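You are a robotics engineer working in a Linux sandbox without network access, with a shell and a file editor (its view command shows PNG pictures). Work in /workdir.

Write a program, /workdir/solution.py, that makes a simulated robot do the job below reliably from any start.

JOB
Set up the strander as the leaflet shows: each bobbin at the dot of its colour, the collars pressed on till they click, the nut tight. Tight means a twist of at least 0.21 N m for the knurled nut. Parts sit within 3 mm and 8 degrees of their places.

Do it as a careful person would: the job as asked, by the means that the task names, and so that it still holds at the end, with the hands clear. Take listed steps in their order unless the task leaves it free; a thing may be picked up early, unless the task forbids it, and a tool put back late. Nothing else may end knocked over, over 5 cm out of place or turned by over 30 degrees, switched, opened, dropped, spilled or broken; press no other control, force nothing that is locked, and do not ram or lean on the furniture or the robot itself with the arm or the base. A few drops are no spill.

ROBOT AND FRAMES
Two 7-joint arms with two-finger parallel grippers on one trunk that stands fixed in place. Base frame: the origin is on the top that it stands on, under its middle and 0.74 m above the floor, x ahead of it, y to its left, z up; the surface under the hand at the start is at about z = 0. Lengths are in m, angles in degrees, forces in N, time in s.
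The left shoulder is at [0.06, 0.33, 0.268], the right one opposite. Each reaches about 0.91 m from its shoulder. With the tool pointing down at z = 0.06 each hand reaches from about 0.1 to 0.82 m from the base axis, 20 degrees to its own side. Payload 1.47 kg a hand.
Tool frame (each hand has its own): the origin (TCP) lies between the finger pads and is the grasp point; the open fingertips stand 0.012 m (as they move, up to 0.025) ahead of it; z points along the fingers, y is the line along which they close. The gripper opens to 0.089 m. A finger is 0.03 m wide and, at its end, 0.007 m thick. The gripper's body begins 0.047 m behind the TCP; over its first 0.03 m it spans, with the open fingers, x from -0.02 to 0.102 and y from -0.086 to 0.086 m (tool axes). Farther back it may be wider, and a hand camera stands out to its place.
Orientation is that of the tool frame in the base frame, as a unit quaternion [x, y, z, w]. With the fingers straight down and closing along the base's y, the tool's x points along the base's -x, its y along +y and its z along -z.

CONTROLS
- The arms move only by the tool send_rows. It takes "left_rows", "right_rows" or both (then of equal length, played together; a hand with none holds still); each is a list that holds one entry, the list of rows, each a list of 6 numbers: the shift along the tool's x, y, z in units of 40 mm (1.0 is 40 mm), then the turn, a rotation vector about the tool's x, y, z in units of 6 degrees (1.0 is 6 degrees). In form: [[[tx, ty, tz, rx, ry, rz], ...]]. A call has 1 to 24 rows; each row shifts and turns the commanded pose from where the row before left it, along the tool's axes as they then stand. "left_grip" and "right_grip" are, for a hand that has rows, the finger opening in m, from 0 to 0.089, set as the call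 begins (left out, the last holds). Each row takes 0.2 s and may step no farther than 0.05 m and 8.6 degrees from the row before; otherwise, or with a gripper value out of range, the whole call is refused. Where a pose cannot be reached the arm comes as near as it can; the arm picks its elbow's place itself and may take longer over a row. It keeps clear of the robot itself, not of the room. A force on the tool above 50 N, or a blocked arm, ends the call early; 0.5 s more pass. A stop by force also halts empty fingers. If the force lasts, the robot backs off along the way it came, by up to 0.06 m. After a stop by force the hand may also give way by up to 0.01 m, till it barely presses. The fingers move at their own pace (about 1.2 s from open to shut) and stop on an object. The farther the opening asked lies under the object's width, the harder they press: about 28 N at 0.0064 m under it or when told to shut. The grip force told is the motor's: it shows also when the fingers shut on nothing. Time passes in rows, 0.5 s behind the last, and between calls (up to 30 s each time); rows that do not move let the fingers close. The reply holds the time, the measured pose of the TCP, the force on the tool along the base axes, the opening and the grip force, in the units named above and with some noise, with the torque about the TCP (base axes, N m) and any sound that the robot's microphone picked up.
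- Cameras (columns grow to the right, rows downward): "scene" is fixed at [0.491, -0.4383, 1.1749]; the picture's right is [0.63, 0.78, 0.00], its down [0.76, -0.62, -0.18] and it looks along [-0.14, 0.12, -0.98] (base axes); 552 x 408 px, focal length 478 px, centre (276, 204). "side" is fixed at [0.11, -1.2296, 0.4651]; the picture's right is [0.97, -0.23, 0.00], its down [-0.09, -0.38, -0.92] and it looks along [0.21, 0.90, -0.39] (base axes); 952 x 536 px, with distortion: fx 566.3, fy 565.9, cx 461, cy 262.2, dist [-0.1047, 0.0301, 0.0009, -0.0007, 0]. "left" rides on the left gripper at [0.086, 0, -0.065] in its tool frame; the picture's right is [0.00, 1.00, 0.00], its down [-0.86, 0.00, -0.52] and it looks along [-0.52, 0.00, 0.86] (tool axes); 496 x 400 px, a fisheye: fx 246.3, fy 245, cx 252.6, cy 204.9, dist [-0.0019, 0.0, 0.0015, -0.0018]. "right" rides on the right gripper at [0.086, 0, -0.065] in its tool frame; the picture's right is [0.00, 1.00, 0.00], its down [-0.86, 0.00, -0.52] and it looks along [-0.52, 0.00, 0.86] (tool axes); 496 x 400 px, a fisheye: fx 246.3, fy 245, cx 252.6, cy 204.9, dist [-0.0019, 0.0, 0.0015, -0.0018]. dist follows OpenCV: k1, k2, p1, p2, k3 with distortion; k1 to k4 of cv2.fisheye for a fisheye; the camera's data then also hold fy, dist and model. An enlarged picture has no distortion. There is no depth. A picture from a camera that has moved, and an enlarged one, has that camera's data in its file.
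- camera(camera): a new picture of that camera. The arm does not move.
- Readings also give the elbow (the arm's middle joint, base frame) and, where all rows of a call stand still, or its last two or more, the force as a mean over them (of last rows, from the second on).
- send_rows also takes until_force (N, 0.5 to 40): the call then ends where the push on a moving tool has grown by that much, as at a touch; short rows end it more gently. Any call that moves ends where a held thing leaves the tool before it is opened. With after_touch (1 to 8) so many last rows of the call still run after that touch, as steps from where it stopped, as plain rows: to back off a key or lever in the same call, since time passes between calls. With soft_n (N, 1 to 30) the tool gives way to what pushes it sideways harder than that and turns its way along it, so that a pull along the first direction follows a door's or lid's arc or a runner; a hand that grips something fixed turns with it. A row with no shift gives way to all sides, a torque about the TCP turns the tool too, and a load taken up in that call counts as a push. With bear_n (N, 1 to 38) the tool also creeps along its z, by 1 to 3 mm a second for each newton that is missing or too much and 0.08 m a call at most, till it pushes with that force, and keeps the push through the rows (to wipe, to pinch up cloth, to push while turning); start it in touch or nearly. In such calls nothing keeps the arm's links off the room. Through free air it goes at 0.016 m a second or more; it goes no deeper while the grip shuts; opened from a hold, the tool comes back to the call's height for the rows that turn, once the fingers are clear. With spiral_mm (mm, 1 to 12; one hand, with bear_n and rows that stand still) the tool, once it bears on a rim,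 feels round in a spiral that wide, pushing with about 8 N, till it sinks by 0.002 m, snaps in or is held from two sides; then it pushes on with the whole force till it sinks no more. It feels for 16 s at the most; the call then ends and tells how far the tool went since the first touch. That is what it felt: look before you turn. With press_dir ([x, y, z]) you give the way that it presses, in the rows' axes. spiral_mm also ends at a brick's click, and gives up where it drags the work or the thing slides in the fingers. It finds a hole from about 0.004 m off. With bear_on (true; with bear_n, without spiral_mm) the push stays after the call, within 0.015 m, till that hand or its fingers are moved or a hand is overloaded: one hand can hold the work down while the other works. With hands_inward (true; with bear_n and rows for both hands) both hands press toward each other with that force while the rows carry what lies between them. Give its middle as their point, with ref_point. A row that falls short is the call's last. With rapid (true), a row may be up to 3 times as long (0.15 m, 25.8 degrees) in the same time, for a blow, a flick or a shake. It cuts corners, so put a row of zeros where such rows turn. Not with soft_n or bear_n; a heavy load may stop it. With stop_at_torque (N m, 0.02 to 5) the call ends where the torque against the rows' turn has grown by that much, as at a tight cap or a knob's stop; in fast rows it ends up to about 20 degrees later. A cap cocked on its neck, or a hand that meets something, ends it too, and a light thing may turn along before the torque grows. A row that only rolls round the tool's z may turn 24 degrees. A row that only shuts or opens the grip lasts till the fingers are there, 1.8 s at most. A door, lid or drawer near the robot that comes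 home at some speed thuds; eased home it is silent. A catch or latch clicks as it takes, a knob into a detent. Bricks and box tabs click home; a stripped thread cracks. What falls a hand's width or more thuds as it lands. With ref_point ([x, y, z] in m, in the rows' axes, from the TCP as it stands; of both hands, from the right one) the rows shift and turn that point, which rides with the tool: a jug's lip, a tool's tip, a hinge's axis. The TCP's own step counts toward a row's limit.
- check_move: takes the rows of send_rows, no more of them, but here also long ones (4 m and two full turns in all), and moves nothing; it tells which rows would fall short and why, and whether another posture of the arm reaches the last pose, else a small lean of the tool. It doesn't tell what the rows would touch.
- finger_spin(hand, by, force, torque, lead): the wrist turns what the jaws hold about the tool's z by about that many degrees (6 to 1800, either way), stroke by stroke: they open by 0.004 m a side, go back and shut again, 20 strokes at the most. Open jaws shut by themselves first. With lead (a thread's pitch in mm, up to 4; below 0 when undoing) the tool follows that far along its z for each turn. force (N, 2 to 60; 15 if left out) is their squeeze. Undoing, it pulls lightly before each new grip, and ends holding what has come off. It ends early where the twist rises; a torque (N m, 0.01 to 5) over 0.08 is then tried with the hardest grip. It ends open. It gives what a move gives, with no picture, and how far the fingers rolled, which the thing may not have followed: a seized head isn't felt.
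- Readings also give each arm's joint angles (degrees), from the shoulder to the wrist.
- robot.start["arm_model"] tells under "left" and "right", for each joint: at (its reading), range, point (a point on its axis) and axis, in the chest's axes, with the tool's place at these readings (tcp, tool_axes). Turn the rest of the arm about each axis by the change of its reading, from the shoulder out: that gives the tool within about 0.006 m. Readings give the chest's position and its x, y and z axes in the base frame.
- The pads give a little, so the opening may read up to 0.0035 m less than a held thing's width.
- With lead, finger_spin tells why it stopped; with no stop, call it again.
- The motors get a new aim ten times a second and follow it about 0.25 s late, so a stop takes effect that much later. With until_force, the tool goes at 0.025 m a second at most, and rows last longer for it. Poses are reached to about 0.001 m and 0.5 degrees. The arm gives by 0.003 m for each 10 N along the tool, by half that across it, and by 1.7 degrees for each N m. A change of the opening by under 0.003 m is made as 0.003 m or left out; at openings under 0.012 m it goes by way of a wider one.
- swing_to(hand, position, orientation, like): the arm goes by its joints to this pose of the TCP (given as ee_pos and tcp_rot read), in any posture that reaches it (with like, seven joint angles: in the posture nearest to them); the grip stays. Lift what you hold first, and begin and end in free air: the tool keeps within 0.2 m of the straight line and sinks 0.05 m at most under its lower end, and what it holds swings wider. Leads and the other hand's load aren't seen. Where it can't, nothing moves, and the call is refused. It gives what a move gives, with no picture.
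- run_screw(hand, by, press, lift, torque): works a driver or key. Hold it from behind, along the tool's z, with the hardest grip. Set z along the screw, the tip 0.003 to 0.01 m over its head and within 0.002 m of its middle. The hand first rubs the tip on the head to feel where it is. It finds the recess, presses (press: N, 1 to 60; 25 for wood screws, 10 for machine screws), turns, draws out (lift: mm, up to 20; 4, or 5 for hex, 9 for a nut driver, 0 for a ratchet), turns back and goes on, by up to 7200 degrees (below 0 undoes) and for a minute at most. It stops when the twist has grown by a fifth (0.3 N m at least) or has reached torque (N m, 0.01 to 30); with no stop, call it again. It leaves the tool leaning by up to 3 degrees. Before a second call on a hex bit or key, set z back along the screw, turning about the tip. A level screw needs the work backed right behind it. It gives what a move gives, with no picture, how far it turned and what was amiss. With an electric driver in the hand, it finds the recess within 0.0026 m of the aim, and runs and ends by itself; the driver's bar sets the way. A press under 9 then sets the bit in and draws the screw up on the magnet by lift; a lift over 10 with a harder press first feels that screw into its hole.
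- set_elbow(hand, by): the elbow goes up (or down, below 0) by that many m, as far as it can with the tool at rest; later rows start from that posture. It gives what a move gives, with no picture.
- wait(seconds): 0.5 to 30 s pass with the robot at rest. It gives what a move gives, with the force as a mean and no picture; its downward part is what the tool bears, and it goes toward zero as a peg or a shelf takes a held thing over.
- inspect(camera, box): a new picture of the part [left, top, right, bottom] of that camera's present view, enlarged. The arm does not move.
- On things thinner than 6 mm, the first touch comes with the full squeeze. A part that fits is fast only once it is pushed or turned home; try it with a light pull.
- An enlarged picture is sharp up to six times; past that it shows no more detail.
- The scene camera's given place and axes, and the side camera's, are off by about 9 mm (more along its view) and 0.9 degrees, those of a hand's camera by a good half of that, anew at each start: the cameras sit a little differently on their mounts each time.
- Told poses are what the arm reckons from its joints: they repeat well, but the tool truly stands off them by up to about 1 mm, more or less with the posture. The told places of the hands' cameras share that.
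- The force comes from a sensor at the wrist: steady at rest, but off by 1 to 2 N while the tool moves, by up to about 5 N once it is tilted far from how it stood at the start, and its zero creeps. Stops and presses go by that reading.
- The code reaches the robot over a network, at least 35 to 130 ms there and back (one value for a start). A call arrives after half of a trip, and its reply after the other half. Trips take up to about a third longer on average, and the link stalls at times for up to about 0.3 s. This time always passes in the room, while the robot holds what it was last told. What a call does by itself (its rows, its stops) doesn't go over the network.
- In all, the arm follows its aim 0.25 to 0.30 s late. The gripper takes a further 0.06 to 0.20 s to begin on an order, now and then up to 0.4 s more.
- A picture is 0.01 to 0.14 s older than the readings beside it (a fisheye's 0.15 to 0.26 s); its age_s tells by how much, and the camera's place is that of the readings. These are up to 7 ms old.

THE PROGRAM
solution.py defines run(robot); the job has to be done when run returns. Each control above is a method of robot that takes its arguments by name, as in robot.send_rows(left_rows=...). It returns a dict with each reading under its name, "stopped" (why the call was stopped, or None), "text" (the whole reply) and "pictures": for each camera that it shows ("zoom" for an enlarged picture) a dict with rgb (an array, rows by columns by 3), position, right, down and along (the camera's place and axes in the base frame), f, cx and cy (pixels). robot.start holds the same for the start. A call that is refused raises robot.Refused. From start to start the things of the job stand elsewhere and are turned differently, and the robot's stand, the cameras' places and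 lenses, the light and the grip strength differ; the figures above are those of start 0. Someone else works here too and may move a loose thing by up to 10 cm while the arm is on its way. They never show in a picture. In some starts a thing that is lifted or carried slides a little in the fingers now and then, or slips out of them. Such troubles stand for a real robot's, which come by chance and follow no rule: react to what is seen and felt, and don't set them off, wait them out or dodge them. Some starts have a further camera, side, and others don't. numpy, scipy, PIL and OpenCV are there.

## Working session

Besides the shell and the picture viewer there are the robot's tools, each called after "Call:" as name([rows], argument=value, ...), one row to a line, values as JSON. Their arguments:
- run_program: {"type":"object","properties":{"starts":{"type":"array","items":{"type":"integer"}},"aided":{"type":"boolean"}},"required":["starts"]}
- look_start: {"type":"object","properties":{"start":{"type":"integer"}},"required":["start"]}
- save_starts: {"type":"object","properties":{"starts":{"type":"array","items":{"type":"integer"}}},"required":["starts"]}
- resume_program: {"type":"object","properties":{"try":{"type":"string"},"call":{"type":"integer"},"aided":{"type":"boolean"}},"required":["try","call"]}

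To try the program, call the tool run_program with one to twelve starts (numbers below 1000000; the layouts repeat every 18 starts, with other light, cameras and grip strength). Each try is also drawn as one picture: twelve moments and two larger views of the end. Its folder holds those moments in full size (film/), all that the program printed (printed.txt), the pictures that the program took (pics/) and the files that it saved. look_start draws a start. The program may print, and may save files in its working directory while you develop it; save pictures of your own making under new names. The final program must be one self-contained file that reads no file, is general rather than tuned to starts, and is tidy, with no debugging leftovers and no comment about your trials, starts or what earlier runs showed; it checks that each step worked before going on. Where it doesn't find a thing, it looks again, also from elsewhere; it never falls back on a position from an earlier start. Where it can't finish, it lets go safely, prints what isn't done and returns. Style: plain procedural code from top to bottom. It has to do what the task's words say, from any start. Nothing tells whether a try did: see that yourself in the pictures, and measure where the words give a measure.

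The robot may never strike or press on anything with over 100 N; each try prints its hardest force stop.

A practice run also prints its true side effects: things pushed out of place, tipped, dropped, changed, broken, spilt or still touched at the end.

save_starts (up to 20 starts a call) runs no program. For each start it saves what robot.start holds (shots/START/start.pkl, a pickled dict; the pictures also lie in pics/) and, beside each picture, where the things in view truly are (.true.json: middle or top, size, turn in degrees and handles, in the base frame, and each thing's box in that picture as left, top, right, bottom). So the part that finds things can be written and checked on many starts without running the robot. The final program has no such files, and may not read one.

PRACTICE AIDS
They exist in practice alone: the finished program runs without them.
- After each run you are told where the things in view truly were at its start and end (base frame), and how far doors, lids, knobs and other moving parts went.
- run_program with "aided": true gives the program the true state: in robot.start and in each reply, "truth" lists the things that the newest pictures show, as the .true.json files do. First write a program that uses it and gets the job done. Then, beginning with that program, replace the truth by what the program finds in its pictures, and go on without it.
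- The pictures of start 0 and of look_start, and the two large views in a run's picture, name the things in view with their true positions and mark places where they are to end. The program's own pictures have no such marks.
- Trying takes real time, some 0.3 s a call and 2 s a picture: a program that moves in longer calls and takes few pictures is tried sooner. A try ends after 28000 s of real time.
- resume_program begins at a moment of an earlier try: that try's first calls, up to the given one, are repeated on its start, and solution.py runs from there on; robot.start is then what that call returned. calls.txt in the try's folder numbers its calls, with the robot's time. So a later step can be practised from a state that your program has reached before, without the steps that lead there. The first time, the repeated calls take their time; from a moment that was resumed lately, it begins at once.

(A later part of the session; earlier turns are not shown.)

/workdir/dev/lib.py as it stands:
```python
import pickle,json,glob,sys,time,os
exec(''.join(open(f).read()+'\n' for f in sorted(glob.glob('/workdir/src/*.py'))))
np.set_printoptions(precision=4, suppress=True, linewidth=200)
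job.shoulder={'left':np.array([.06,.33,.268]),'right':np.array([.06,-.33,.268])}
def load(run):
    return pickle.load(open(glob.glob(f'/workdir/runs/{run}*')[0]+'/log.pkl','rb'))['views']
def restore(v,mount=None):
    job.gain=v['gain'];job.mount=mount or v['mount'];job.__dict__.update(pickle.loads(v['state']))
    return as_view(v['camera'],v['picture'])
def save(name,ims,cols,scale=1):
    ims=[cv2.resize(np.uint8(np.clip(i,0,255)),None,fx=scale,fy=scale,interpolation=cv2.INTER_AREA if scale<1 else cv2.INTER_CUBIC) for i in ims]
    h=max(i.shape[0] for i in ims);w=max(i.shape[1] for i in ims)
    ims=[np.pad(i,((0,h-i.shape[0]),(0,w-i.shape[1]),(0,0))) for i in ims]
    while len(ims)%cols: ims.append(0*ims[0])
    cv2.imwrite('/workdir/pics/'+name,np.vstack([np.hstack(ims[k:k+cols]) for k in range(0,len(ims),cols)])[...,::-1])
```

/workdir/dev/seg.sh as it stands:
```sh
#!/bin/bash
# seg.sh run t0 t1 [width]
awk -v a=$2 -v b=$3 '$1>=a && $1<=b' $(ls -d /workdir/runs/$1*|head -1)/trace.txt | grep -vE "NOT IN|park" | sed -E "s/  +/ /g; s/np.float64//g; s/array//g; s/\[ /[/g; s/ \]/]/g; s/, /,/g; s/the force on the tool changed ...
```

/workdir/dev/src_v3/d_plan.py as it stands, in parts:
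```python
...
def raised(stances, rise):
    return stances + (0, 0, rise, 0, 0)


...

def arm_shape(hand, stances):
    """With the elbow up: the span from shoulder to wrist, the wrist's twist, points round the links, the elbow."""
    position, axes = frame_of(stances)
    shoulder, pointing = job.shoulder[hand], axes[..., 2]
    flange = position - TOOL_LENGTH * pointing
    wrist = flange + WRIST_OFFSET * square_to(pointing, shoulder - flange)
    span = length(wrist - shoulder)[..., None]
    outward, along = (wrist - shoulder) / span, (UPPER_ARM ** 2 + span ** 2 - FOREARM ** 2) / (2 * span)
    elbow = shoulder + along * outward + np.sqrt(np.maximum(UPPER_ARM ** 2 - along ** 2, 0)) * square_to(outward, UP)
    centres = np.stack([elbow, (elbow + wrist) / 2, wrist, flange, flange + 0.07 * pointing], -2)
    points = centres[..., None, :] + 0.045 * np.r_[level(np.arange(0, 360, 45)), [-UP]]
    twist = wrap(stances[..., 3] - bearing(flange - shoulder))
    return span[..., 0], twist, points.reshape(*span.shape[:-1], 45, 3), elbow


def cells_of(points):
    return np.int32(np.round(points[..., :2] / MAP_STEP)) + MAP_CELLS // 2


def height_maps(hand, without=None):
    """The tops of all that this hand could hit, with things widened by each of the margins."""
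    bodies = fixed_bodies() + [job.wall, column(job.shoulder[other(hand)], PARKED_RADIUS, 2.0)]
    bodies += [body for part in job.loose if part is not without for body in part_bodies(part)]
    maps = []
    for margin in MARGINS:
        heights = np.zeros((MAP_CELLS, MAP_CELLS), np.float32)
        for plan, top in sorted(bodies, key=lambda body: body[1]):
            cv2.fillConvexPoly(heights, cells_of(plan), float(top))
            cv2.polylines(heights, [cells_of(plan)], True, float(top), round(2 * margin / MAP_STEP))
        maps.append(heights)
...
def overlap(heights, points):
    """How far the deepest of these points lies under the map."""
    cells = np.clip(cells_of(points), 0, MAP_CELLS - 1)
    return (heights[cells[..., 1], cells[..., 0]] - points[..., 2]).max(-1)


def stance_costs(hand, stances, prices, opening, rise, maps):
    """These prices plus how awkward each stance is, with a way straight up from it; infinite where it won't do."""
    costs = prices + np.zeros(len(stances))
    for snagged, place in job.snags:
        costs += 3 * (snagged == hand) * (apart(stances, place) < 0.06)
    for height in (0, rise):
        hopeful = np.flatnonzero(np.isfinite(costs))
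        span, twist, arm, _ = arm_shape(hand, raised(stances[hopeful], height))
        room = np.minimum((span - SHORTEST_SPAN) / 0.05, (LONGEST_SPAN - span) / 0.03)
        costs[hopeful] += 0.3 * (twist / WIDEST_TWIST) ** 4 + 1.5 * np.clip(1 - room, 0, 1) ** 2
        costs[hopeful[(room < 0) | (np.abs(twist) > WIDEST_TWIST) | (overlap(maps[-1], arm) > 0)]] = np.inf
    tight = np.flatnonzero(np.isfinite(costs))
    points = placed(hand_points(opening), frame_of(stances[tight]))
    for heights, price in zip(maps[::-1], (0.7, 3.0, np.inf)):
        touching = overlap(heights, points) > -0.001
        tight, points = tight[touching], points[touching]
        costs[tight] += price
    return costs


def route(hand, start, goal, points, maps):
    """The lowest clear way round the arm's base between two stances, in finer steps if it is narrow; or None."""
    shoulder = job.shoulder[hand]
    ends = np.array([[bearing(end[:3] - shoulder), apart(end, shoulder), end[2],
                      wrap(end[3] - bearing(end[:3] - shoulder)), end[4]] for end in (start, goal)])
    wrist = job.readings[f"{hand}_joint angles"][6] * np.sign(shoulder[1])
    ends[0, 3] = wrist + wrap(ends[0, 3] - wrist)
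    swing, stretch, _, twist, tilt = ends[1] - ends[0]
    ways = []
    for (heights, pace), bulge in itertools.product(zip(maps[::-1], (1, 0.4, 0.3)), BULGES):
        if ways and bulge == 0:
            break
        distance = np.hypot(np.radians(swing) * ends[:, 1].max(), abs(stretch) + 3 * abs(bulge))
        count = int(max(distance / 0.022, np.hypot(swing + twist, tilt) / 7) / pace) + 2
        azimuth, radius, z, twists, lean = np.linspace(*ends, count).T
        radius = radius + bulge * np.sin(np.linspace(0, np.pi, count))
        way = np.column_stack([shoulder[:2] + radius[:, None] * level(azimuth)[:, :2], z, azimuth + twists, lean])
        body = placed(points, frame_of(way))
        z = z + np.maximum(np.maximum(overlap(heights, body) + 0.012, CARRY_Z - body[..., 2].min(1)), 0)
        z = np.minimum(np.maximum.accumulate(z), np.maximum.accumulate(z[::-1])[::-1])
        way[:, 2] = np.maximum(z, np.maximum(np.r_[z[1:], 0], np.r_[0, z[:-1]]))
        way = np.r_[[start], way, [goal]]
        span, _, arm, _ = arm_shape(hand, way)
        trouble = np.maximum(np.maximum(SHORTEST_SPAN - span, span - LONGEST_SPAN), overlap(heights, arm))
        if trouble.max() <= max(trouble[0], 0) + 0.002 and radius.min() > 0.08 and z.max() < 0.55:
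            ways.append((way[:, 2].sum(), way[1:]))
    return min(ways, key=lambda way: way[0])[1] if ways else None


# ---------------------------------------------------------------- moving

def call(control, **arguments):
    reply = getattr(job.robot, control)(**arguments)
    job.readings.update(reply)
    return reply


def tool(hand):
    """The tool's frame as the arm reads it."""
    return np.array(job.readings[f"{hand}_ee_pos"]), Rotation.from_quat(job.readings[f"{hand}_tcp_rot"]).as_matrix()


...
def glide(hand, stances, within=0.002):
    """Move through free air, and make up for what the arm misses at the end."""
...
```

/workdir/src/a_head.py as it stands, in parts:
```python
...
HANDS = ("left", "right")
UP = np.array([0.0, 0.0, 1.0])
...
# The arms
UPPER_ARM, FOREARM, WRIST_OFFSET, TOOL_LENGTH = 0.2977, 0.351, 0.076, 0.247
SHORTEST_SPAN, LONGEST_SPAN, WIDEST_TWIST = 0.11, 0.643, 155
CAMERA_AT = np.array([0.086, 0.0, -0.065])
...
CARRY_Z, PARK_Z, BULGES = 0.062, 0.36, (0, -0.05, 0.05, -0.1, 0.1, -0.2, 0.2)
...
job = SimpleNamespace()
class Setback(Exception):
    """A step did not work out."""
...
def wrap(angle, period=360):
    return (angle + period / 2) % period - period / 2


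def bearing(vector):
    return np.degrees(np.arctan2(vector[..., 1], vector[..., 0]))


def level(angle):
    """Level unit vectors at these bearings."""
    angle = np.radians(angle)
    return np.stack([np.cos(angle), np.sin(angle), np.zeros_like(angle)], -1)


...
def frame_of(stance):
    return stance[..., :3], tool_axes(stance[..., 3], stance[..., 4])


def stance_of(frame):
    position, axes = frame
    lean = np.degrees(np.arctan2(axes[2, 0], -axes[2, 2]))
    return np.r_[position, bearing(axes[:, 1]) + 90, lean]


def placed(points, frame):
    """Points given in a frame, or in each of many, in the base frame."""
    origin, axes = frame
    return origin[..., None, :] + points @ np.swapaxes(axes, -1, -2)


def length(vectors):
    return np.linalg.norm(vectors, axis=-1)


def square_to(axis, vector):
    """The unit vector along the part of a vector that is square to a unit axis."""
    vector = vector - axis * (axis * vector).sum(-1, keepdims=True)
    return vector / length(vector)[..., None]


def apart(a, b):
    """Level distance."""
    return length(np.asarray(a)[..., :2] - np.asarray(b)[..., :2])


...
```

View /workdir/pics/m.png

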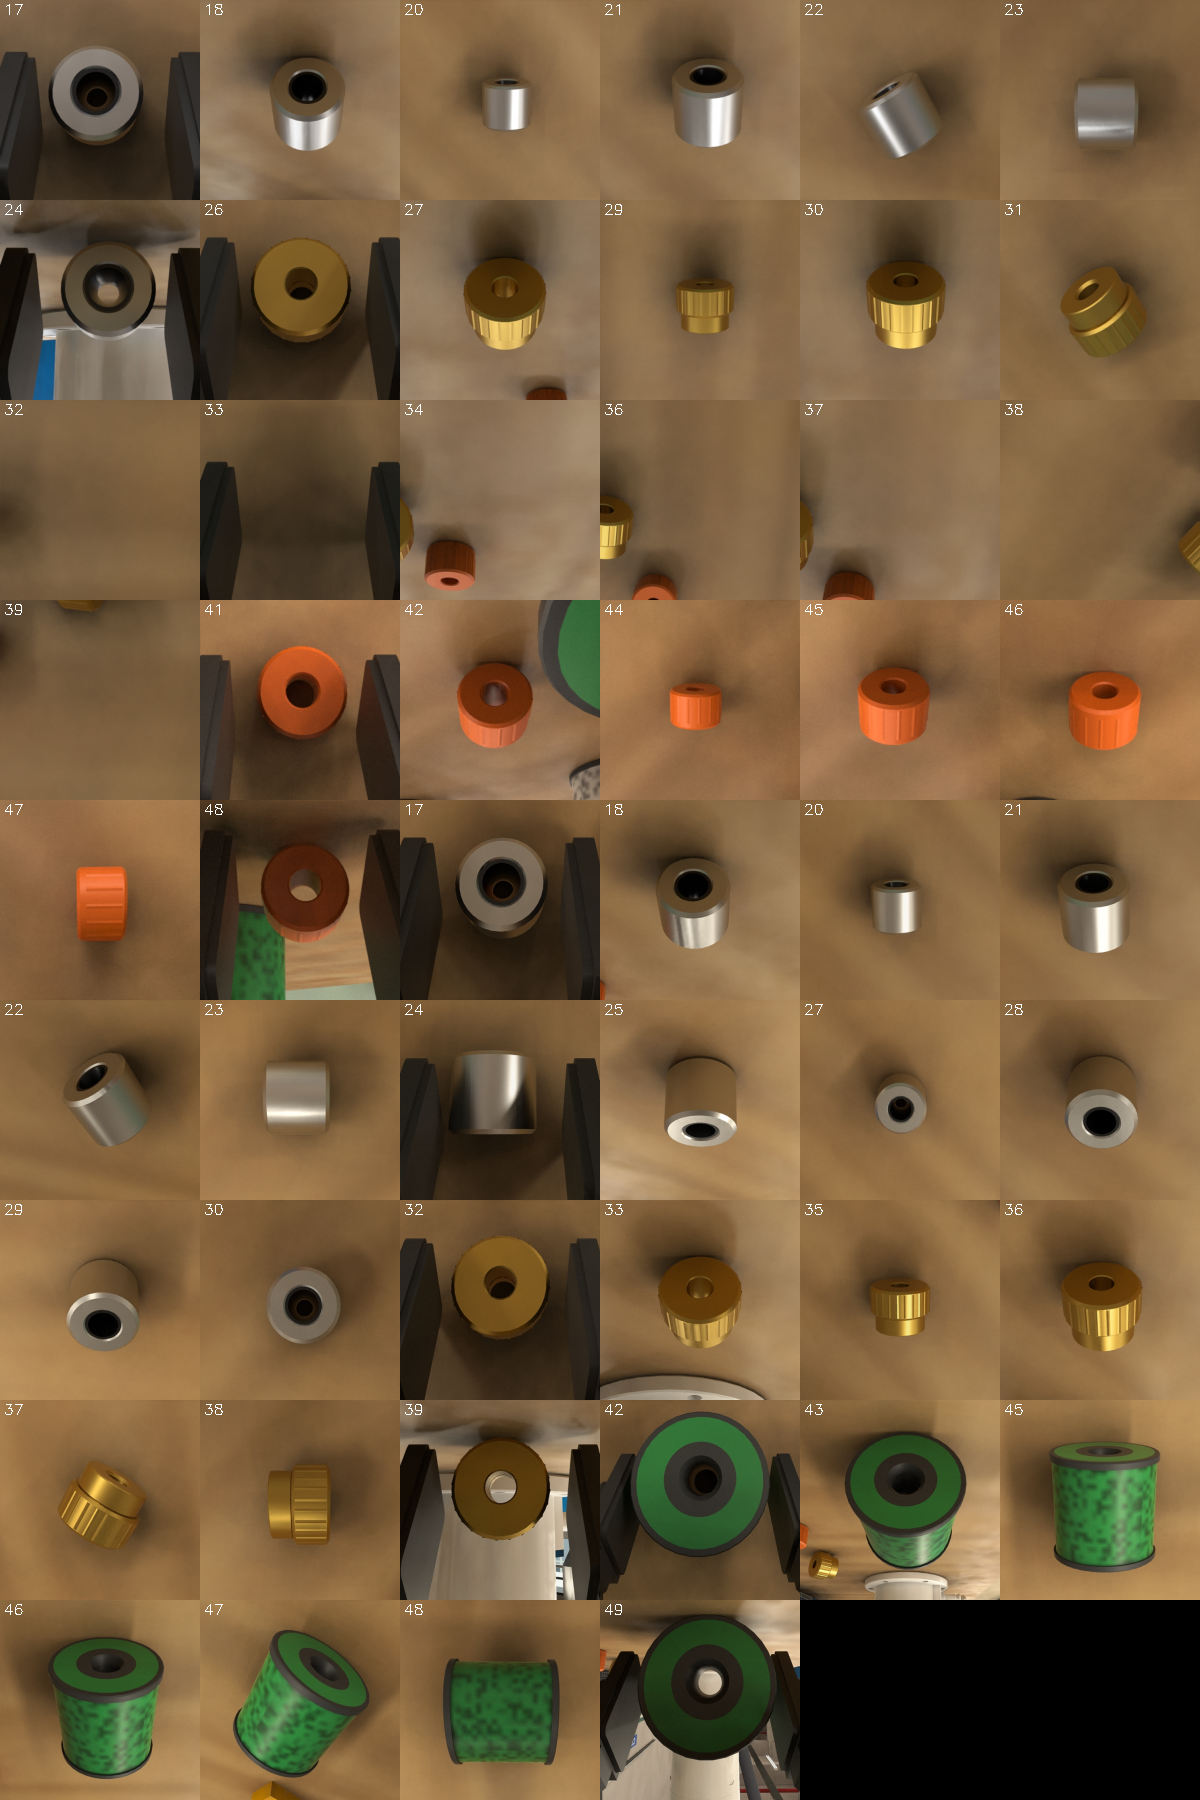

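View /workdir/runs/020_start5/film.png

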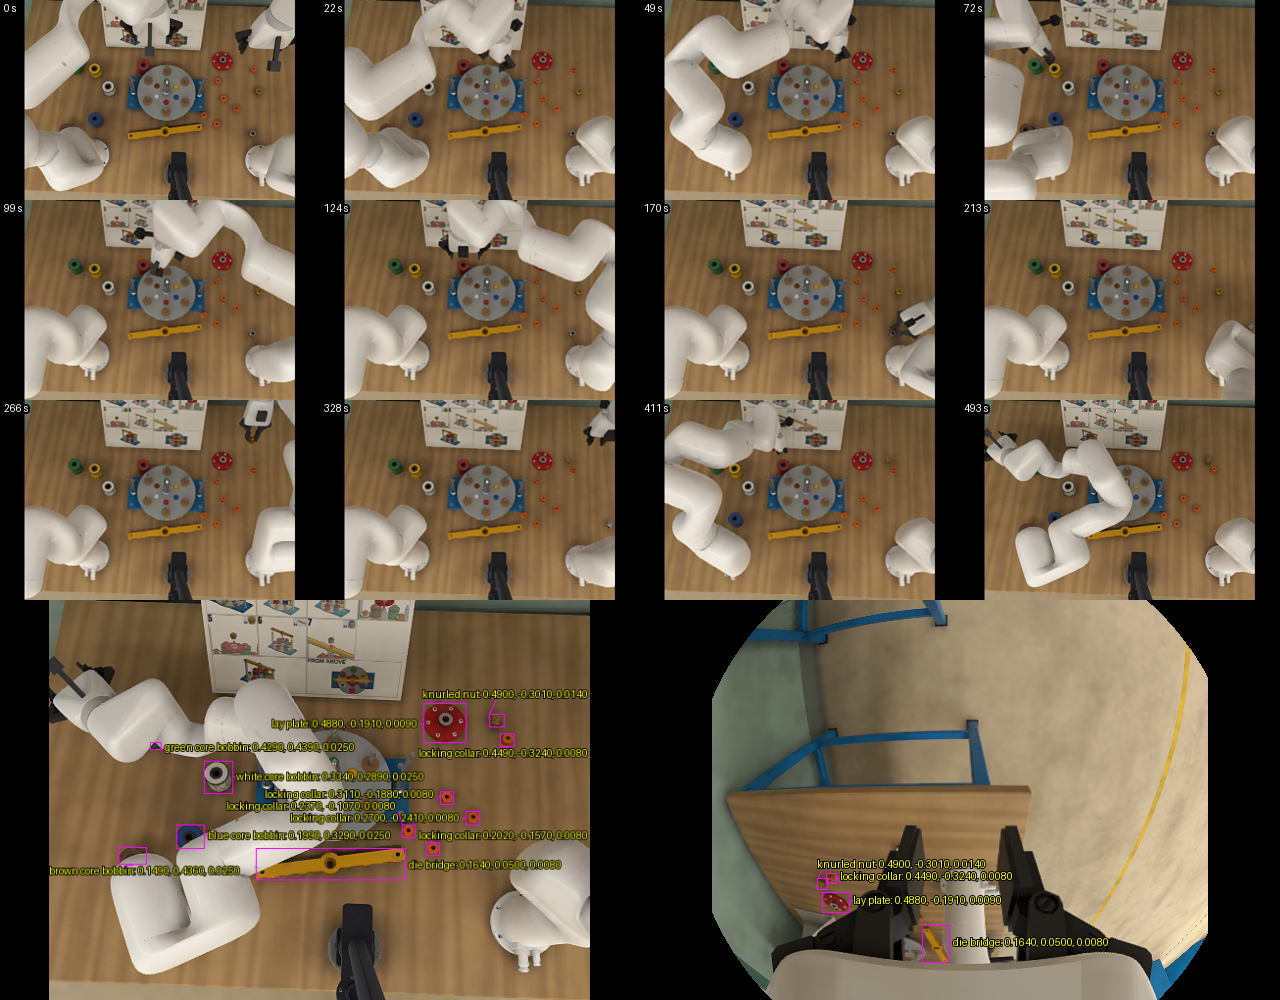

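```bash
cd /workdir && J=1 dev/seg.sh 020_start5 476 494 200; grep calibrate runs/020_start5/trace.txt | cut -c1-100
```

```text
 476.0 send_ l 1 {'left_grip': 0.016} [0.3362 0.3868 0.0302 224.7806 -25.0441] F [0.3,-0.4,-0.8] w 0.0239 J [-35,-10,19,169,-99,8,-53] 
 477.1 send_ l 2 [0.3355 0.3867 0.0957 224.8738 -24.9508] F [0.4,0.1,-1.0] w 0.0239 J [-8,-36,-1,179,-42,22,-107] 
 480.9 send_ l 15 [0.4201 0.469 0.0939 -48.4438 18.3963] F [0.2,-1.0,-0.6] w 0.0239 J [-4,-4,-23,148,29,35,-100] 
 484.9 send_ l 15 [0.4864 0.586 0.0909 44.6943 64.843] F [0.3,0.0,-1.1] w 0.0239 J [64,70,-73,142,174,27,-98] 
 485.9 set_e l {'by': 0.15} [0.4864 0.586 0.0909 44.7504 64.6933] F [0.3,0.1,-1.2] w 0.0239 J [64,70,-74,142,174,27,-98] ['left hand out of reach,approached as far as the arm can: row 1']
 486.8 send_ l 1 [0.4864 0.586 0.0908 44.7504 64.6933] F [0.4,0.2,-1.1] w 0.0239 J [64,71,-73,142,173,27,-96] 
 488.0 send_ l 2 [0.4912 0.5876 0.079 46.6584 66.2355] F [1.2,1.3,1.4] w 0.0239 J [64,77,-71,141,177,29,-87] ['the left forearm leant on something,up to 291 N','row 2 (left hand): the arm was blocked 
 490.4 send_ l 1 {'left_grip': 0.07} [0.4943 0.5886 0.0846 46.4769 66.8706] F [0.6,0.1,-0.9] w 0.0699 J [64,78,-72,141,176,29,-86] ['the left forearm leant on something,up to 72 N']
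 491.2 send_ l 1 [0.4924 0.5899 0.107 47.088 67.0171] F [0.5,0.3,-0.9] w 0.0699 J [67,79,-74,140,170,25,-83] ['the left forearm leant on something,up to 21 N']
 493.0 send_ l 1 [0.4956 0.5899 0.1114 46.9599 67.4136] F [0.5,0.2,-1.0] w 0.0699 J [66,76,-75,140,172,25,-87] ['the left forearm leant on something,up to 71 N','row 1 (left hand): the arm was blocked
 493.0 SETBACK in recover the left hand was row 1 (left hand): the arm was blocked (forearm on something outside)
  66.4 calibrate ('left', array([0.3239, 0.0502, 0.    ]), np.float64(89.82135840998977), array([0.,
 137.4 calibrate ('right', array([0.3239, 0.0502, 0.    ]), np.float64(89.82135840998977), array([0.
```

```bash
cd /workdir && cat > dev/t8.py <<'EOF'
exec(open('/workdir/dev/lib.py').read())
import re
st=pickle.load(open('/workdir/shots/0/start.pkl','rb'))
m=st['arm_model']['left']
if len(sys.argv)<2:
  for k,v in m.items(): print(k,np.array(v).round(3).tolist())
def fk(hand,J):
    m=st['arm_model'][hand]; P=np.array(m['point'],float); A=np.array(m['axis'],float); tcp=np.array(m['tcp'],float)
    for i in range(7):
        R=Rotation.from_rotvec(A[i]*(J[i]-m['at'][i]),degrees=True).as_matrix()
        P[i+1:]=(P[i+1:]-P[i])@R.T+P[i]; A[i+1:]=A[i+1:]@R.T; tcp=(tcp-P[i])@R.T+P[i]
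    return P+[0,0,.268],A,tcp+[0,0,.268]
D=[]
for f in glob.glob('/workdir/runs/0[12]*/trace.txt'):
    for l in open(f):
        g=re.search(r'send_ ([lr]) .*\[([^\[\]]*)\] F .* J \[([^\]]*)\]',l)
        if g: D.append((f,'left' if g[1]=='l' else 'right',np.array(g[2].split(),float),np.array(g[3].split(','),float)))
print(len(D))
pickle.dump(D,open('/tmp/D.pkl','wb'))
P,A,t=fk('left',[0,20,0,110,0,50,0]); print(P.round(3),A.round(3),t)
f=(P[5]-P[3]); print(np.degrees(np.arccos(A[4]@f/length(f))))
J=np.array([d[3] for d in D]); print(np.percentile(J,[0,0.1,1,50,99,99.9,100],axis=0))
EOF
python3 dev/t8.py
```

```text
at [39.65, -0.17, 5.76, 91.64, 0.01, 88.55, -134.65]
range [[-175.0, 175.0], [-116.0, 118.0], [-175.0, 175.0], [-3.0, 181.0], [-175.0, 175.0], [-95.0, 178.0], [-175.0, 175.0]]
point [[0.06, 0.33, 0.0], [0.06, 0.33, 0.0], [0.059, 0.331, 0.293], [0.096, 0.293, 0.293], [0.338, 0.048, 0.362], [0.338, 0.048, 0.362], [0.391, -0.006, 0.265]]
axis [[0.0, 0.0, -1.0], [0.638, 0.77, 0.0], [0.002, -0.002, -1.0], [0.712, 0.702, 0.0], [-0.702, 0.712, 0.026], [0.712, 0.702, 0.0], [0.0, -0.0, 1.0]]Traceback (most recent call last):
  File "/workdir/dev/t8.py", line 6, in <module>
    for k,v in m.items(): print(k,np.array(v).round(3).tolist())
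                                  ~~~~~~~~~~~~~~~~~^^^
numpy._core._exceptions._UFuncOutputCastingError: Cannot cast ufunc 'multiply' output from dtype('float64') to dtype('bool') with casting rule 'same_kind'
```

```bash
cd /workdir && python3 dev/t8.py x
```

```text
4860
[[0.06  0.33  0.268]
 [0.06  0.33  0.268]
 [0.16  0.33  0.543]
 [0.21  0.33  0.525]
 [0.522 0.33  0.365]
 [0.522 0.33  0.365]
 [0.598 0.33  0.268]] [[ 0.     0.    -1.   ]
 [ 0.     1.     0.   ]
 [-0.342  0.    -0.94 ]
 [ 0.     1.    -0.   ]
 [-0.766  0.     0.643]
 [ 0.     1.    -0.   ]
 [-0.     0.     1.   ]] [0.5977 0.33   0.1178]
167.24364829790687
[[-174.     -94.    -101.      36.    -100.     -63.    -175.   ]
 [-126.961  -86.     -76.      40.     -80.     -58.423 -153.846]
 [ -75.     -73.     -51.      56.     -33.      23.    -137.   ]
 [  16.      -6.       8.     127.      -2.      60.       4.   ]
 [  69.      57.      47.     177.      30.      96.     142.82 ]
 [  84.423   79.     110.     181.     170.282  102.     157.   ]
 [  97.      82.     121.     181.     177.     110.     171.   ]]
```

```bash
cd /workdir && cat > dev/t9.py <<'EOF'
exec(open('/workdir/dev/lib.py').read())
D=pickle.load(open('/tmp/D.pkl','rb'))
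def shape2(hand,stances,n=3):
    position, axes = frame_of(stances)
    shoulder, pointing = job.shoulder[hand], axes[..., 2]
    flange = position - TOOL_LENGTH * pointing
    forearm = flange - shoulder
    for _ in range(n):
        wrist = flange - WRIST_OFFSET * square_to(pointing, forearm)
        span = length(wrist - shoulder)[..., None]
        outward, along = (wrist - shoulder) / span, (UPPER_ARM ** 2 + span ** 2 - FOREARM ** 2) / (2 * span)
        upward = square_to(outward, UP)
        elbow = shoulder + along * outward + np.sqrt(np.maximum(UPPER_ARM ** 2 - along ** 2, 0)) * upward
        hinge = np.cross(upward, outward)
        forearm = wrist - elbow + 0.226 * np.cross(hinge, wrist - elbow)
    b=np.cross(forearm/length(forearm)[...,None],pointing)
    bx=(b*hinge).sum(-1); by=length(b-hinge*bx[...,None])
    return bx,by,span[...,0],elbow,wrist
for hand in HANDS:
    d=[x for x in D if x[1]==hand]
    S=np.array([x[2] for x in d]);J=np.array([x[3] for x in d])
    for n in (1,2,3,6):
        bx,by,span,e,w=shape2(hand,S,n)
        tx=np.sin(np.radians(J[:,5]))*np.cos(np.radians(J[:,4]));ty=np.abs(np.sin(np.radians(J[:,5]))*np.sin(np.radians(J[:,4])))
        print(hand,n,np.percentile(np.abs(bx-tx),[50,90,99]),np.percentile(np.abs(by-ty),[50,90,99]), np.percentile(np.abs(span-arm_shape(hand,S)[0]),[50,90,99,100]))
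    bx,by,span,e,w=shape2(hand,S,3)
    seen=set()
    for i in np.argsort(bx+by)[:400]:
        k=(d[i][0],tuple(np.round(S[i][[0,1,3,4]]/[.05,.05,20,20])))
        if k in seen or bx[i]+by[i]>0.5: continue
        seen.add(k); print('  ',d[i][0][14:25],S[i].round(2),J[i].astype(int),'%.2f %.2f span %.2f'%(bx[i],by[i],span[i]))
EOF
python3 dev/t9.py | cut -c1-150 | head -70
```

```text
left 1 [0.0044 0.0215 0.11  ] [0.0786 0.2183 0.3412] [0. 0. 0. 0.]
left 2 [0.0044 0.0213 0.0805] [0.0782 0.2197 0.3491] [0.     0.0006 0.0128 0.1068]
left 3 [0.0044 0.0213 0.0794] [0.0777 0.2189 0.3412] [0.     0.0003 0.0068 0.0389]
left 6 [0.0044 0.0213 0.0779] [0.0781 0.2189 0.3412] [0.     0.0004 0.0082 0.0667]
   020_start5/ [ 0.49  0.59  0.09 44.69 64.84] [ 64  70 -73 142 174  27 -98] -0.62 0.30 span 0.31
   019_start5/ [  0.16   0.06   0.03 -65.72  10.12] [ 55 -11  21 174  16   6  -6] 0.10 0.02 span 0.17
   020_start5/ [  0.34   0.39   0.03 224.78 -25.04] [-35 -10  19 169 -99   8 -53] -0.08 0.20 span 0.17
   013_start7/ [  0.15   0.1    0.03 -60.31   3.9 ] [ 54 -17  22 176  18  17  -3] 0.27 0.01 span 0.16
   019_start0/ [  0.22   0.08   0.04 -60.     0.21] [ 40 -10  18 165   8  25  -9] 0.42 0.00 span 0.22
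   019_start15 [  0.23   0.     0.03 -60.    -0.1 ] [ 31   6  31 150  -7  25   8] 0.42 0.00 span 0.29
   019_start17 [  0.23   0.1    0.04 -30.13   0.14] [ 40 -11  16 166   8  25  19] 0.42 0.00 span 0.21
   016_start2/ [ 0.35  0.31  0.04 -0.11 -0.11] [  1 -11   3 166   2  25   2] 0.43 0.00 span 0.21
   019_start17 [  0.39   0.26   0.04 -14.93   0.26] [ 15  -3  -3 157   0  25  -3] 0.43 0.00 span 0.26
   013_start7/ [ 0.39  0.38  0.04 14.93  0.2 ] [-11  -3   2 157   1  26   5] 0.43 0.00 span 0.26
   013_start7/ [ 0.38  0.26  0.04 90.    0.16] [-17  -4  30 158   4  26 100] 0.43 0.00 span 0.25
   019_start15 [  0.69   0.1    0.05 -30.26  20.72] [ 8 41 12 98 -9 22 -7] 0.37 0.07 span 0.52
   019_start15 [ 0.43  0.18  0.03 -5.04  0.11] [  7  10  15 144  -6  26  22] 0.44 0.00 span 0.32
   016_start7/ [ 0.39  0.38  0.04 15.29 -0.34] [-32  -3  24 157   3  26   4] 0.44 0.00 span 0.26
   019_start15 [  0.69   0.1    0.05 -29.81  20.19] [ 8 41 12 97 -8 23 -7] 0.38 0.06 span 0.52
   019_start5/ [ 0.41  0.35  0.04 29.91 -0.16] [-14   1  11 153  -1  27  27] 0.44 0.00 span 0.28
   019_start12 [  0.17  -0.01   0.04 -74.89  -0.09] [ 63   1   9 152   0  27  -2] 0.45 0.00 span 0.28
   016_start7/ [ 0.28  0.37  0.04 14.93 -0.13] [ -7 -24  -4 177  -4  27   7] 0.46 0.00 span 0.15
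   013_start7/ [ 0.28  0.38  0.04 74.72 -0.09] [-21 -25  14 177  13  28  55] 0.46 0.00 span 0.15
   013_start7/ [ 0.28  0.37  0.04 15.17 -0.23] [ -7 -24  -5 177  -5  28   8] 0.46 0.00 span 0.15
   019_start5/ [ 0.43  0.44  0.04 15.06 -0.23] [-14   6  -2 147   0  28  -2] 0.47 0.00 span 0.31
   016_start7/ [  0.15  -0.09   0.03 261.33   0.07] [ 84  14  -5 138   2  28 -22] 0.48 0.00 span 0.35
   019_start5/ [  0.16   0.06   0.09 -65.72   9.96] [ 57 -32  18 173  16  29  -6] 0.47 0.01 span 0.18
   016_start2/ [  0.18  -0.09   0.03 210.02   0.36] [ 29  22  43 134 -27  33 -57] 0.49 0.01 span 0.37
right 1 [0.004  0.0197 0.1402] [0.0752 0.1994 0.4692] [0. 0. 0. 0.]
right 2 [0.004  0.0209 0.122 ] [0.0746 0.2    0.4663] [0.     0.0002 0.0248 0.0899]
right 3 [0.004  0.0203 0.14  ] [0.0747 0.1998 0.4692] [0.     0.0001 0.0168 0.0896]
right 6 [0.004  0.0204 0.1353] [0.0746 0.2    0.4672] [0.     0.0001 0.0177 0.0897]
   020_start12 [  0.39  -0.64   0.03 -44.96  49.76] [-60  36  19 158   9 -63 -12] -0.50 0.03 span 0.31
   020_start5/ [ 0.53 -0.3   0.03  0.   49.9 ] [-18  38  26 154  15 -61 -17] -0.47 0.06 span 0.33
   020_start5/ [ 0.53 -0.3   0.09  0.06 50.05] [-51  39  66 156  34 -58 -44] -0.29 0.04 span 0.33
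   019_start0/ [  0.15  -0.58   0.03 -53.75  -0.05] [-60 -11 -12 170  -6  21 -13] 0.36 0.00 span 0.19
   019_start17 [  0.23  -0.51   0.03 -74.72   0.09] [-36 -15 -14 173 -10  22  35] 0.37 0.00 span 0.17
   019_start0/ [  0.28  -0.5    0.03 -44.92   0.06] [-28  -9 -11 167  -4  22  10] 0.37 0.00 span 0.21
   016_start2/ [ 0.35 -0.3   0.03 -0.11 -0.11] [ 16  -6 -10 165  -3  22   8] 0.37 0.00 span 0.22
   019_start15 [ 0.27 -0.16  0.03 29.66 -0.2 ] [ 19 -11  23 168  10  22   2] 0.37 0.00 span 0.20
   019_start17 [  0.36  -0.4    0.03 -14.93  -0.1 ] [ -3  -4 -11 162  -2  22   3] 0.38 0.00 span 0.23
   019_start5/ [ 0.35 -0.34  0.03 -0.34  0.  ] [ 17  -9 -21 166  -8  23   4] 0.38 0.00 span 0.21
   019_start0/ [  0.35  -0.45   0.03 -29.91  -0.14] [ -9  -3 -15 161  -2  22   8] 0.38 0.00 span 0.24
   019_start15 [ 0.36 -0.07  0.03  0.    9.76] [ 16   8  24 148 -31  19  69] 0.27 0.11 span 0.30
   019_start5/ [  0.25  -0.2    0.03 -29.55  -0.33] [ 28 -19   9 177   9  23  58] 0.38 0.01 span 0.16
   019_start5/ [ 0.2  -0.16  0.03 44.92  0.02] [ 40 -22  16 178  14  24  -3] 0.39 0.00 span 0.15
   016_start2/ [  0.29  -0.37   0.03 -15.29  -0.27] [-12 -20   3 176   4  23   3] 0.40 0.00 span 0.16
   019_start12 [  0.37  -0.45   0.03 -14.93  -0.2 ] [ -4   0 -17 157   0  23  -6] 0.40 0.00 span 0.26
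   019_start17 [ 0.27 -0.32  0.03  0.34  0.23] [ -6 -25  14 180  14  25  -6] 0.41 0.00 span 0.14
   019_start15 [ 0.37 -0.16  0.03 30.13 -0.02] [  6   2  22 154  -1  24  -1] 0.41 0.00 span 0.27
   019_start17 [  0.18  -0.11   0.04 210.16   0.06] [  56  -18    6  173    4   25 -152] 0.42 0.00 span 0.17
   019_start12 [  0.14  -0.52   0.03 255.05  -0.18] [-56 -26 -18 180 -17  26  49] 0.42 0.00 span 0.14
   019_start17 [  0.39  -0.5    0.03 -30.02  -0.08] [-10   5 -16 150   3  25   1] 0.42 0.00 span 0.29
   019_start0/ [  0.42  -0.41   0.03 -15.17   0.05] [ -2   6  -9 150   2  25   2] 0.42 0.00 span 0.30
   019_start0/ [ 0.18 -0.04  0.04 59.75  0.1 ] [ 56  -6  12 160   3  25   6] 0.42 0.00 span 0.24
   019_start12 [  0.21  -0.1    0.04 149.98   0.11] [ 68 -13 -12 167  -6  25 -89] 0.42 0.00 span 0.20
   019_start17 [  0.25  -0.25   0.03 -89.84  -0.08] [ 10 -28  23 181  24  27  98] 0.43 0.00 span 0.13
   019_start15 [ 0.86 -0.02  0.04 29.8  42.11] [ 24  79  -7  40  27  22 -26] 0.33 0.10 span 0.64
   019_start12 [  0.38  -0.54   0.03 -30.02  -0.36] [ -6   9 -26 147   8  26  -9] 0.44 0.00 span 0.31
   019_start5/ [ 0.45 -0.32  0.03  0.11 -0.23] [ -1   8   2 146   0  26   1] 0.44 0.00 span 0.31
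   019_start0/ [  0.41  -0.52   0.03 -30.02  -0.11] [-19   9  -9 145   3  26  -1] 0.44 0.00 span 0.32
   019_start12 [  0.47  -0.34   0.03 209.91  -0.03] [-28  13  26 141 -12  28 157] 0.46 0.00 span 0.33
   019_start0/ [  0.23  -0.42   0.03 210.02   0.27] [  5 -38 -52 180 -52  38 155] 0.45 0.00 span 0.12
   019_start12 [  0.44  -0.47   0.03 -30.02  -0.11] [ -5  10 -15 143   6  28   6] 0.46 0.00 span 0.33
   019_start0/ [ 0.27 -0.01  0.04 60.    0.3 ] [ 24   6  31 147  -7  28   2] 0.46 0.00 span 0.31
   019_start15 [ 0.33 -0.02  0.03 29.8  -0.08] [ 19  13  29 141 -13  28  29] 0.46 0.00 span 0.34
   019_start0/ [  0.45  -0.46   0.04 -15.06   0.02] [ 16  12 -33 141  14  30 -13] 0.48 0.00 span 0.34
   019_start12 [  0.19  -0.48   0.04 -44.92   0.26] [-29 -35 -35 181 -36  34  17] 0.49 0.00 span 0.13
   019_start15 [ 0.85 -0.02  0.11 30.26 41.96] [ 25  69  -8  46  27  25 -26] 0.38 0.11 span 0.63
   016_start7/ [ 0.5  -0.37  0.03 -0.11  0.11] [ -5  15   0 135   0  30  -6] 0.50 0.00 span 0.36
```

```bash
cd /workdir && cat > dev/t10.py <<'EOF'
exec(open('/workdir/dev/lib.py').read())
V=load(sys.argv[1])
for i,v in enumerate(V):
    if int(sys.argv[3])<=i<=int(sys.argv[4]):
        print(i,[(np.round(t['centre'],4).tolist(),t.get('tilt'),t.get('turn')) for t in v['truth'] or [] if sys.argv[2] in t['name']])
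print([t for t in V[int(sys.argv[3])]['truth'] if sys.argv[2] in t['name']])
EOF
python3 dev/t10.py 020_start5 nut 27 39; python3 dev/t10.py 020_start12 green 43 49
```

```text
27 [([0.55, -0.301, 0.014], 90, None)]
28 [([0.55, -0.301, 0.014], 90, None)]
29 [([0.55, -0.301, 0.014], 90, None)]
30 [([0.55, -0.301, 0.014], 90, None)]
31 [([0.55, -0.301, 0.014], 90, None)]
32 [([0.49, -0.301, 0.014], 77, None)]
33 [([0.49, -0.301, 0.014], 77, None)]
34 [([0.49, -0.301, 0.014], 77, None)]
35 [([0.49, -0.301, 0.014], 77, None)]
36 [([0.49, -0.301, 0.014], 77, None)]
37 [([0.49, -0.301, 0.014], 77, None)]
38 [([0.49, -0.301, 0.014], 77, None)]
39 [([0.49, -0.301, 0.014], 77, None)]
[{'name': 'knurled nut', 'centre': [0.55, -0.301, 0.014], 'size': [0.028, 0.028, 0.021], 'yaw': 90.0, 'tilt': 90, 'foot_top_z': [-0.003, 0.031]}]
43 [([0.048, -0.6, 0.026], 90, None)]
44 [([0.048, -0.6, 0.026], 90, None)]
45 [([0.048, -0.6, 0.026], 90, None)]
46 [([0.048, -0.6, 0.026], 90, None)]
47 [([0.048, -0.6, 0.026], 90, None)]
48 [([0.048, -0.6, 0.026], 90, None)]
49 [([0.048, -0.6, 0.026], 90, None)]
[{'name': 'green core bobbin', 'centre': [0.048, -0.6, 0.026], 'size': [0.052, 0.052, 0.05], 'yaw': 180.0, 'tilt': 90, 'foot_top_z': [-0.002, 0.054]}]
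```

```bash
cd /workdir && cat > dev/ed.py <<'EOF'
def sub(f, a, b):
    f = '/workdir/src/' + f
    s = open(f).read()
    assert s.count(a) == 1, (f, a[:60], s.count(a))
    open(f, 'w').write(s.replace(a, b))
def redef(f, name, new):
    """replace a whole top-level function"""
    import re
    f = '/workdir/src/' + f
    s = open(f).read()
    m = re.search(r'^def %s\(.*?(?=\n\n\n|\n*\Z)' % name, s, re.S | re.M)
    assert m, name
    s = s[:m.start()] + new.strip('\n') + s[m.end():]
    open(f, 'w').write(s.replace('\n\n\n\n\n\n', '\n\n\n'))
EOF
python3 - <<'EOF'
exec(open('/workdir/dev/ed.py').read())
redef('d_plan.py', 'arm_shape', '''
def arm_shape(hand, stances):
    """The arm with its elbow up: how far it spans, how its wrist is bent and twisted, and points round its links."""
    position, axes = frame_of(stances)
    shoulder, pointing = job.shoulder[hand], axes[..., 2]
    flange = position - TOOL_LENGTH * pointing
    forearm = flange - shoulder
    for _ in range(2):
        wrist = flange - WRIST_OFFSET * square_to(pointing, forearm)
        span = length(wrist - shoulder)[..., None]
        outward, along = (wrist - shoulder) / span, (UPPER_ARM ** 2 + span ** 2 - FOREARM ** 2) / (2 * span)
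        upward = square_to(outward, UP)
        elbow = shoulder + along * outward + np.sqrt(np.maximum(UPPER_ARM ** 2 - along ** 2, 0)) * upward
        hinge = np.cross(upward, outward)
        forearm = wrist - elbow + FOREARM_KINK * np.cross(hinge, wrist - elbow)
    bent = np.cross(forearm, pointing) / length(forearm)[..., None]
    centres = np.stack([elbow, (elbow + wrist) / 2, wrist, flange, flange + 0.07 * pointing], -2)
    points = centres[..., None, :] + 0.045 * np.r_[level(np.arange(0, 360, 45)), [-UP]]
    return SimpleNamespace(
        span=span[..., 0], elbow=elbow, points=points.reshape(*span.shape[:-1], 45, 3),
        bend=(bent * hinge).sum(-1) + length(np.cross(bent, hinge)),
        twist=wrap(stances[..., 3] - bearing(flange - shoulder)))


def arm_room(arm):
    """How far the arm is from its limits and from a straight wrist: under 0 it won't do, over 1 it is at ease."""
    return np.min([(arm.span - SHORTEST_SPAN) / 0.05, (LONGEST_SPAN - arm.span) / 0.03,
                   (arm.bend - LEAST_BEND) / 0.25], axis=0)
''')
sub('d_plan.py', '''        span, twist, arm, _ = arm_shape(hand, raised(stances[hopeful], height))
        room = np.minimum((span - SHORTEST_SPAN) / 0.05, (LONGEST_SPAN - span) / 0.03)
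        costs[hopeful] += 0.3 * (twist / WIDEST_TWIST) ** 4 + 1.5 * np.clip(1 - room, 0, 1) ** 2
        costs[hopeful[(room < 0) | (np.abs(twist) > WIDEST_TWIST) | (overlap(maps[-1], arm) > 0)]] = np.inf
''', '''        arm = arm_shape(hand, raised(stances[hopeful], height))
        room, twisted = arm_room(arm), np.abs(arm.twist) / WIDEST_TWIST
        costs[hopeful] += 0.3 * twisted ** 4 + 1.5 * np.clip(1 - room, 0, 1) ** 2
        costs[hopeful[(room < 0) | (twisted > 1) | (overlap(maps[-1], arm.points) > 0)]] = np.inf
''')
redef('d_plan.py', 'route', '''
def route(hand, start, goal, points, maps):
    """The lowest clear way round the arm's base between two stances, in finer steps if it is narrow; or None."""
    shoulder = job.shoulder[hand]
    ends = np.array([[bearing(end[:3] - shoulder), apart(end, shoulder), end[2],
                      wrap(end[3] - bearing(end[:3] - shoulder)), end[4]] for end in (start, goal)])
    wrist = job.readings[f"{hand}_joint angles"][6] * np.sign(shoulder[1])
    ends[0, 3] = wrist + wrap(ends[0, 3] - wrist)
    swing, stretch, _, twist, tilt = ends[1] - ends[0]
    for (heights, pace), straighten in itertools.product(zip(maps[::-1], (1, 0.4, 0.3)), (0, 1)):
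        ways = []
        for bulge in BULGES:
            distance = np.hypot(np.radians(swing) * ends[:, 1].max(), abs(stretch) + 3 * abs(bulge))
            angle = np.hypot(swing + twist, abs(tilt) + 3 * straighten * np.abs(ends[:, 4]).max())
            count = int(max(distance / 0.022, angle / 7) / pace) + 2
            azimuth, radius, z, twists, lean = np.linspace(*ends, count).T
            midway = np.sin(np.linspace(0, np.pi, count))
            radius, lean = radius + bulge * midway, lean * (1 - straighten * midway)
            way = np.column_stack([shoulder[:2] + radius[:, None] * level(azimuth)[:, :2], z, azimuth + twists, lean])
            body = placed(points, frame_of(way))
            z = z + np.maximum(np.maximum(overlap(heights, body) + 0.012, CARRY_Z - body[..., 2].min(1)), 0)
            z = np.minimum(np.maximum.accumulate(z), np.maximum.accumulate(z[::-1])[::-1])
            way[:, 2] = np.maximum(z, np.maximum(np.r_[z[1:], 0], np.r_[0, z[:-1]]))
            way = np.r_[[start], way, [goal]]
            arm = arm_shape(hand, way)
            trouble = np.maximum(-0.04 * arm_room(arm), overlap(heights, arm.points))
            if trouble.max() <= max(trouble[0], 0) + 0.002 and radius.min() > 0.08 and z.max() < 0.55:
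                ways.append((way[:, 2].sum(), way[1:]))
        if ways:
            return min(ways, key=lambda way: way[0])[1]
    return None
''')
redef('d_plan.py', 'follow', '''
def elbow_strays(hand, by):
    return length(arm_shape(hand, stance_of(tool(hand))).elbow - job.readings[f"{hand}_elbow"]) > by


def follow(hand, way):
    """Go up, across in stretches and down, keeping the elbow up as the way was planned."""
    if way[0, 2] > job.aim[hand][0][2] + 0.005:
        glide(hand, way[:1])
    for stretch in np.array_split(way[:-1], len(way) // 20 + 1):
        glide(hand, stretch, 0.005)
        if elbow_strays(hand, 0.04):
            call("set_elbow", hand=hand, by=0.15)
        if job.readings[f"{hand}_elbow"][2] < arm_shape(hand, stretch[-1]).elbow[2] - 0.1:
            raise Setback(f"the {hand} elbow hangs too low")
    glide(hand, way[-1:])
''')
sub('a_head.py', '''UPPER_ARM, FOREARM, WRIST_OFFSET, TOOL_LENGTH = 0.2977, 0.351, 0.076, 0.247
SHORTEST_SPAN, LONGEST_SPAN, WIDEST_TWIST = 0.11, 0.643, 155''', '''UPPER_ARM, FOREARM, FOREARM_KINK, WRIST_OFFSET, TOOL_LENGTH = 0.2977, 0.351, 0.226, 0.076, 0.247
SHORTEST_SPAN, LONGEST_SPAN, LEAST_BEND, WIDEST_TWIST = 0.11, 0.643, 0.1, 155''')
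EOF
cat > dev/t11.py <<'EOF'
exec(open('/workdir/dev/lib.py').read())
D=pickle.load(open('/tmp/D.pkl','rb'))
st=pickle.load(open('/workdir/shots/0/start.pkl','rb'))
def fk(hand,J):
    m=st['arm_model'][hand]; P=np.array(m['point'],float); A=np.array(m['axis'],float)
    for i in range(4):
        R=Rotation.from_rotvec(A[i]*(J[i]-m['at'][i]),degrees=True).as_matrix()
        P[i+1:]=(P[i+1:]-P[i])@R.T+P[i]; A[i+1:]=A[i+1:]@R.T
    return P[3]+[0,0,.268]
R=[]
for f,h,s,J in D:
    if '/019' in f or '/020' in f or '/018' in f:
        e=fk(h,J); m=arm_shape(h,s).elbow
        R.append((m[2]-e[2],length(m-e),f[14:25],h,s.round(2),J.astype(int)))
R.sort(key=lambda r:-r[0])
print(np.percentile([r[0] for r in R],[50,90,99]),np.percentile([r[1] for r in R],[50,90,99]))
for r in R[:22]: print('%.3f %.3f'%r[:2],*r[2:])
EOF
python3 dev/t11.py; grep -c set_e runs/019*/trace.txt; cat dev/t6.py | head -40
```

```text
[0.001  0.0059 0.0429] [0.0218 0.0555 0.1627]
0.238 0.377 020_start5/ left [ 0.49  0.59  0.11 47.09 67.02] [ 67  79 -74 140 170  25 -83]
0.238 0.373 020_start5/ right [  0.18  -0.31   0.1  120.17  50.19] [  36  -79  -88  163  -36   92 -105]
0.227 0.367 020_start5/ left [ 0.49  0.59  0.08 46.48 66.87] [ 64  78 -72 141 176  29 -86]
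0.223 0.363 020_start5/ left [ 0.5   0.59  0.11 46.96 67.41] [ 66  76 -75 140 172  25 -87]
0.222 0.364 020_start5/ left [ 0.49  0.59  0.08 46.66 66.24] [ 64  77 -71 141 177  29 -87]
0.197 0.344 020_start5/ left [ 0.49  0.59  0.09 44.75 64.69] [ 64  71 -73 142 173  27 -96]
0.193 0.340 020_start5/ left [ 0.49  0.59  0.09 44.69 64.84] [ 64  70 -73 142 174  27 -98]
0.153 0.304 020_start12 right [ 0.17 -0.49  0.1  29.92 58.05] [ -28  -60  -93  165  -18   64 -109]
0.152 0.289 020_start12 right [ 0.1  -0.5   0.09 44.92 20.23] [-38 -71 -68 170 -44  77 -98]
0.097 0.167 020_start5/ right [ 0.23 -0.29  0.15 67.9  20.  ] [ 20 -94 -42 181 -27  80 -49]
0.089 0.274 019_start5/ left [  0.16   0.45   0.2   45.26 -10.38] [  5 -77 -38 160 -30 102  39]
0.088 0.204 020_start12 right [  0.39  -0.64   0.09 -44.84  49.54] [-105   43   72  160   34  -61  -49]
0.084 0.220 020_start5/ right [  0.18  -0.31   0.09 120.29  50.3 ] [  31  -46  -76  166  -15   76 -131]
0.080 0.216 020_start5/ right [  0.18  -0.32   0.09 120.21  50.14] [  31  -45  -76  166  -14   76 -132]
0.073 0.174 020_start5/ right [ 0.53 -0.3   0.09  0.06 50.05] [-51  39  66 156  34 -58 -44]
0.069 0.187 020_start5/ left [  0.4   -0.15   0.1  239.98  49.8 ] [-13  53  63 112   9  31 -93]
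0.066 0.122 020_start12 right [  0.39  -0.64   0.03 -44.96  49.76] [-60  36  19 158   9 -63 -12]
0.066 0.122 020_start12 right [  0.39  -0.64   0.03 -44.96  49.76] [-60  36  19 158   9 -63 -12]
0.065 0.120 020_start5/ right [ 0.53 -0.3   0.03  0.   49.9 ] [-18  38  26 154  15 -61 -17]
0.065 0.120 020_start5/ right [ 0.53 -0.3   0.03  0.   49.9 ] [-18  38  26 153  15 -61 -17]
0.065 0.237 019_start0/ left [ 0.17  0.23  0.26 89.85 10.47] [  1 -75  29 154  18 101 101]
0.065 0.196 020_start12 right [  0.2   -0.57   0.09 -78.26   9.8 ] [-10 -49 -58 168 -61  51  62]
runs/019_start0/trace.txt:80
runs/019_start12/trace.txt:42
runs/019_start13/trace.txt:11
runs/019_start15/trace.txt:22
runs/019_start17/trace.txt:49
runs/019_start5/trace.txt:52
exec(open('/workdir/dev/lib.py').read())
W=pickle.load(open('dev/worlds.pkl','rb'))
def dry(L,world):
    vars(job).update(copy.deepcopy(world));job.seated=[];job.snags=[];job.random=np.random.default_rng(0);t0=time.time()
    global spindles_by_colour
    spindles_by_colour=lambda:dict(zip(BOBBIN_COLOURS,np.random.default_rng(L).permutation(6)))
    msg=''
    for step in seats_by_step():
        while step:
            seat=step.pop(0)
            try:
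                for k in range(3):
                    part,hand,costs,goal=plan([p for p in job.loose if name_of(p)==name_of(seat)],seat)
                    if not np.isfinite(costs.min()): raise Setback()
                    g=grips_for(part.kind)[0][costs.argmin()];maps=height_maps(hand)
                    job.loose=[p for p in job.loose if p is not part];maps=height_maps(hand)
                    turns=np.arange(0,360,360/KINDS[part.kind].symmetry);st=np.array([holding(goal,g,t) for t in turns])
                    c=stance_costs(hand,st,0,wide_open(goal),headroom(goal),maps);a=raised(holding(part,g),headroom(part))
                    job.readings={f'{hand}_joint angles':[0]*6+[wrap(a[3]-bearing(a[:3]-job.shoulder[hand]))*np.sign(job.shoulder[hand][1])]}
                    pts=np.r_[hand_points(KINDS[part.kind].width),(part_points(goal.kind)-g[:3])@tool_axes(g[3],g[4])]
                    for n,i in enumerate(np.argsort(c)[:min(12,np.isfinite(c).sum())]):
                        way=route(hand,a,raised(st[i],headroom(goal)),pts,maps)
                        if way is not None:break
                    else: msg+=f' NOROUTE[{name_of(seat)[:3]} {hand}]';print(a,st[c.argmin()]) if len(sys.argv)>1 else 0
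                    if abs(g[4])>10 or not on_strander(goal) or costs.min()>5: msg+=f" {name_of(seat)[:3]}:{hand[0]}{g[4]:.0f}({costs.min():.0f}){'' if on_strander(goal) else '>'}"
                    if on_strander(goal): job.seated.append(goal);break
                    job.loose.append(goal)
            except Setback as e:
                msg+=f' FAIL[{name_of(seat)}]';seat.setbacks+=1
                if seat.setbacks<2: step.append(seat)
    print(L,msg,'%.0fs'%(time.time()-t0),flush=True)
if __name__=='__main__':
  for L in (map(int,sys.argv[1:]) if sys.argv[1:] else range(18)): dry(L,W[L])
```

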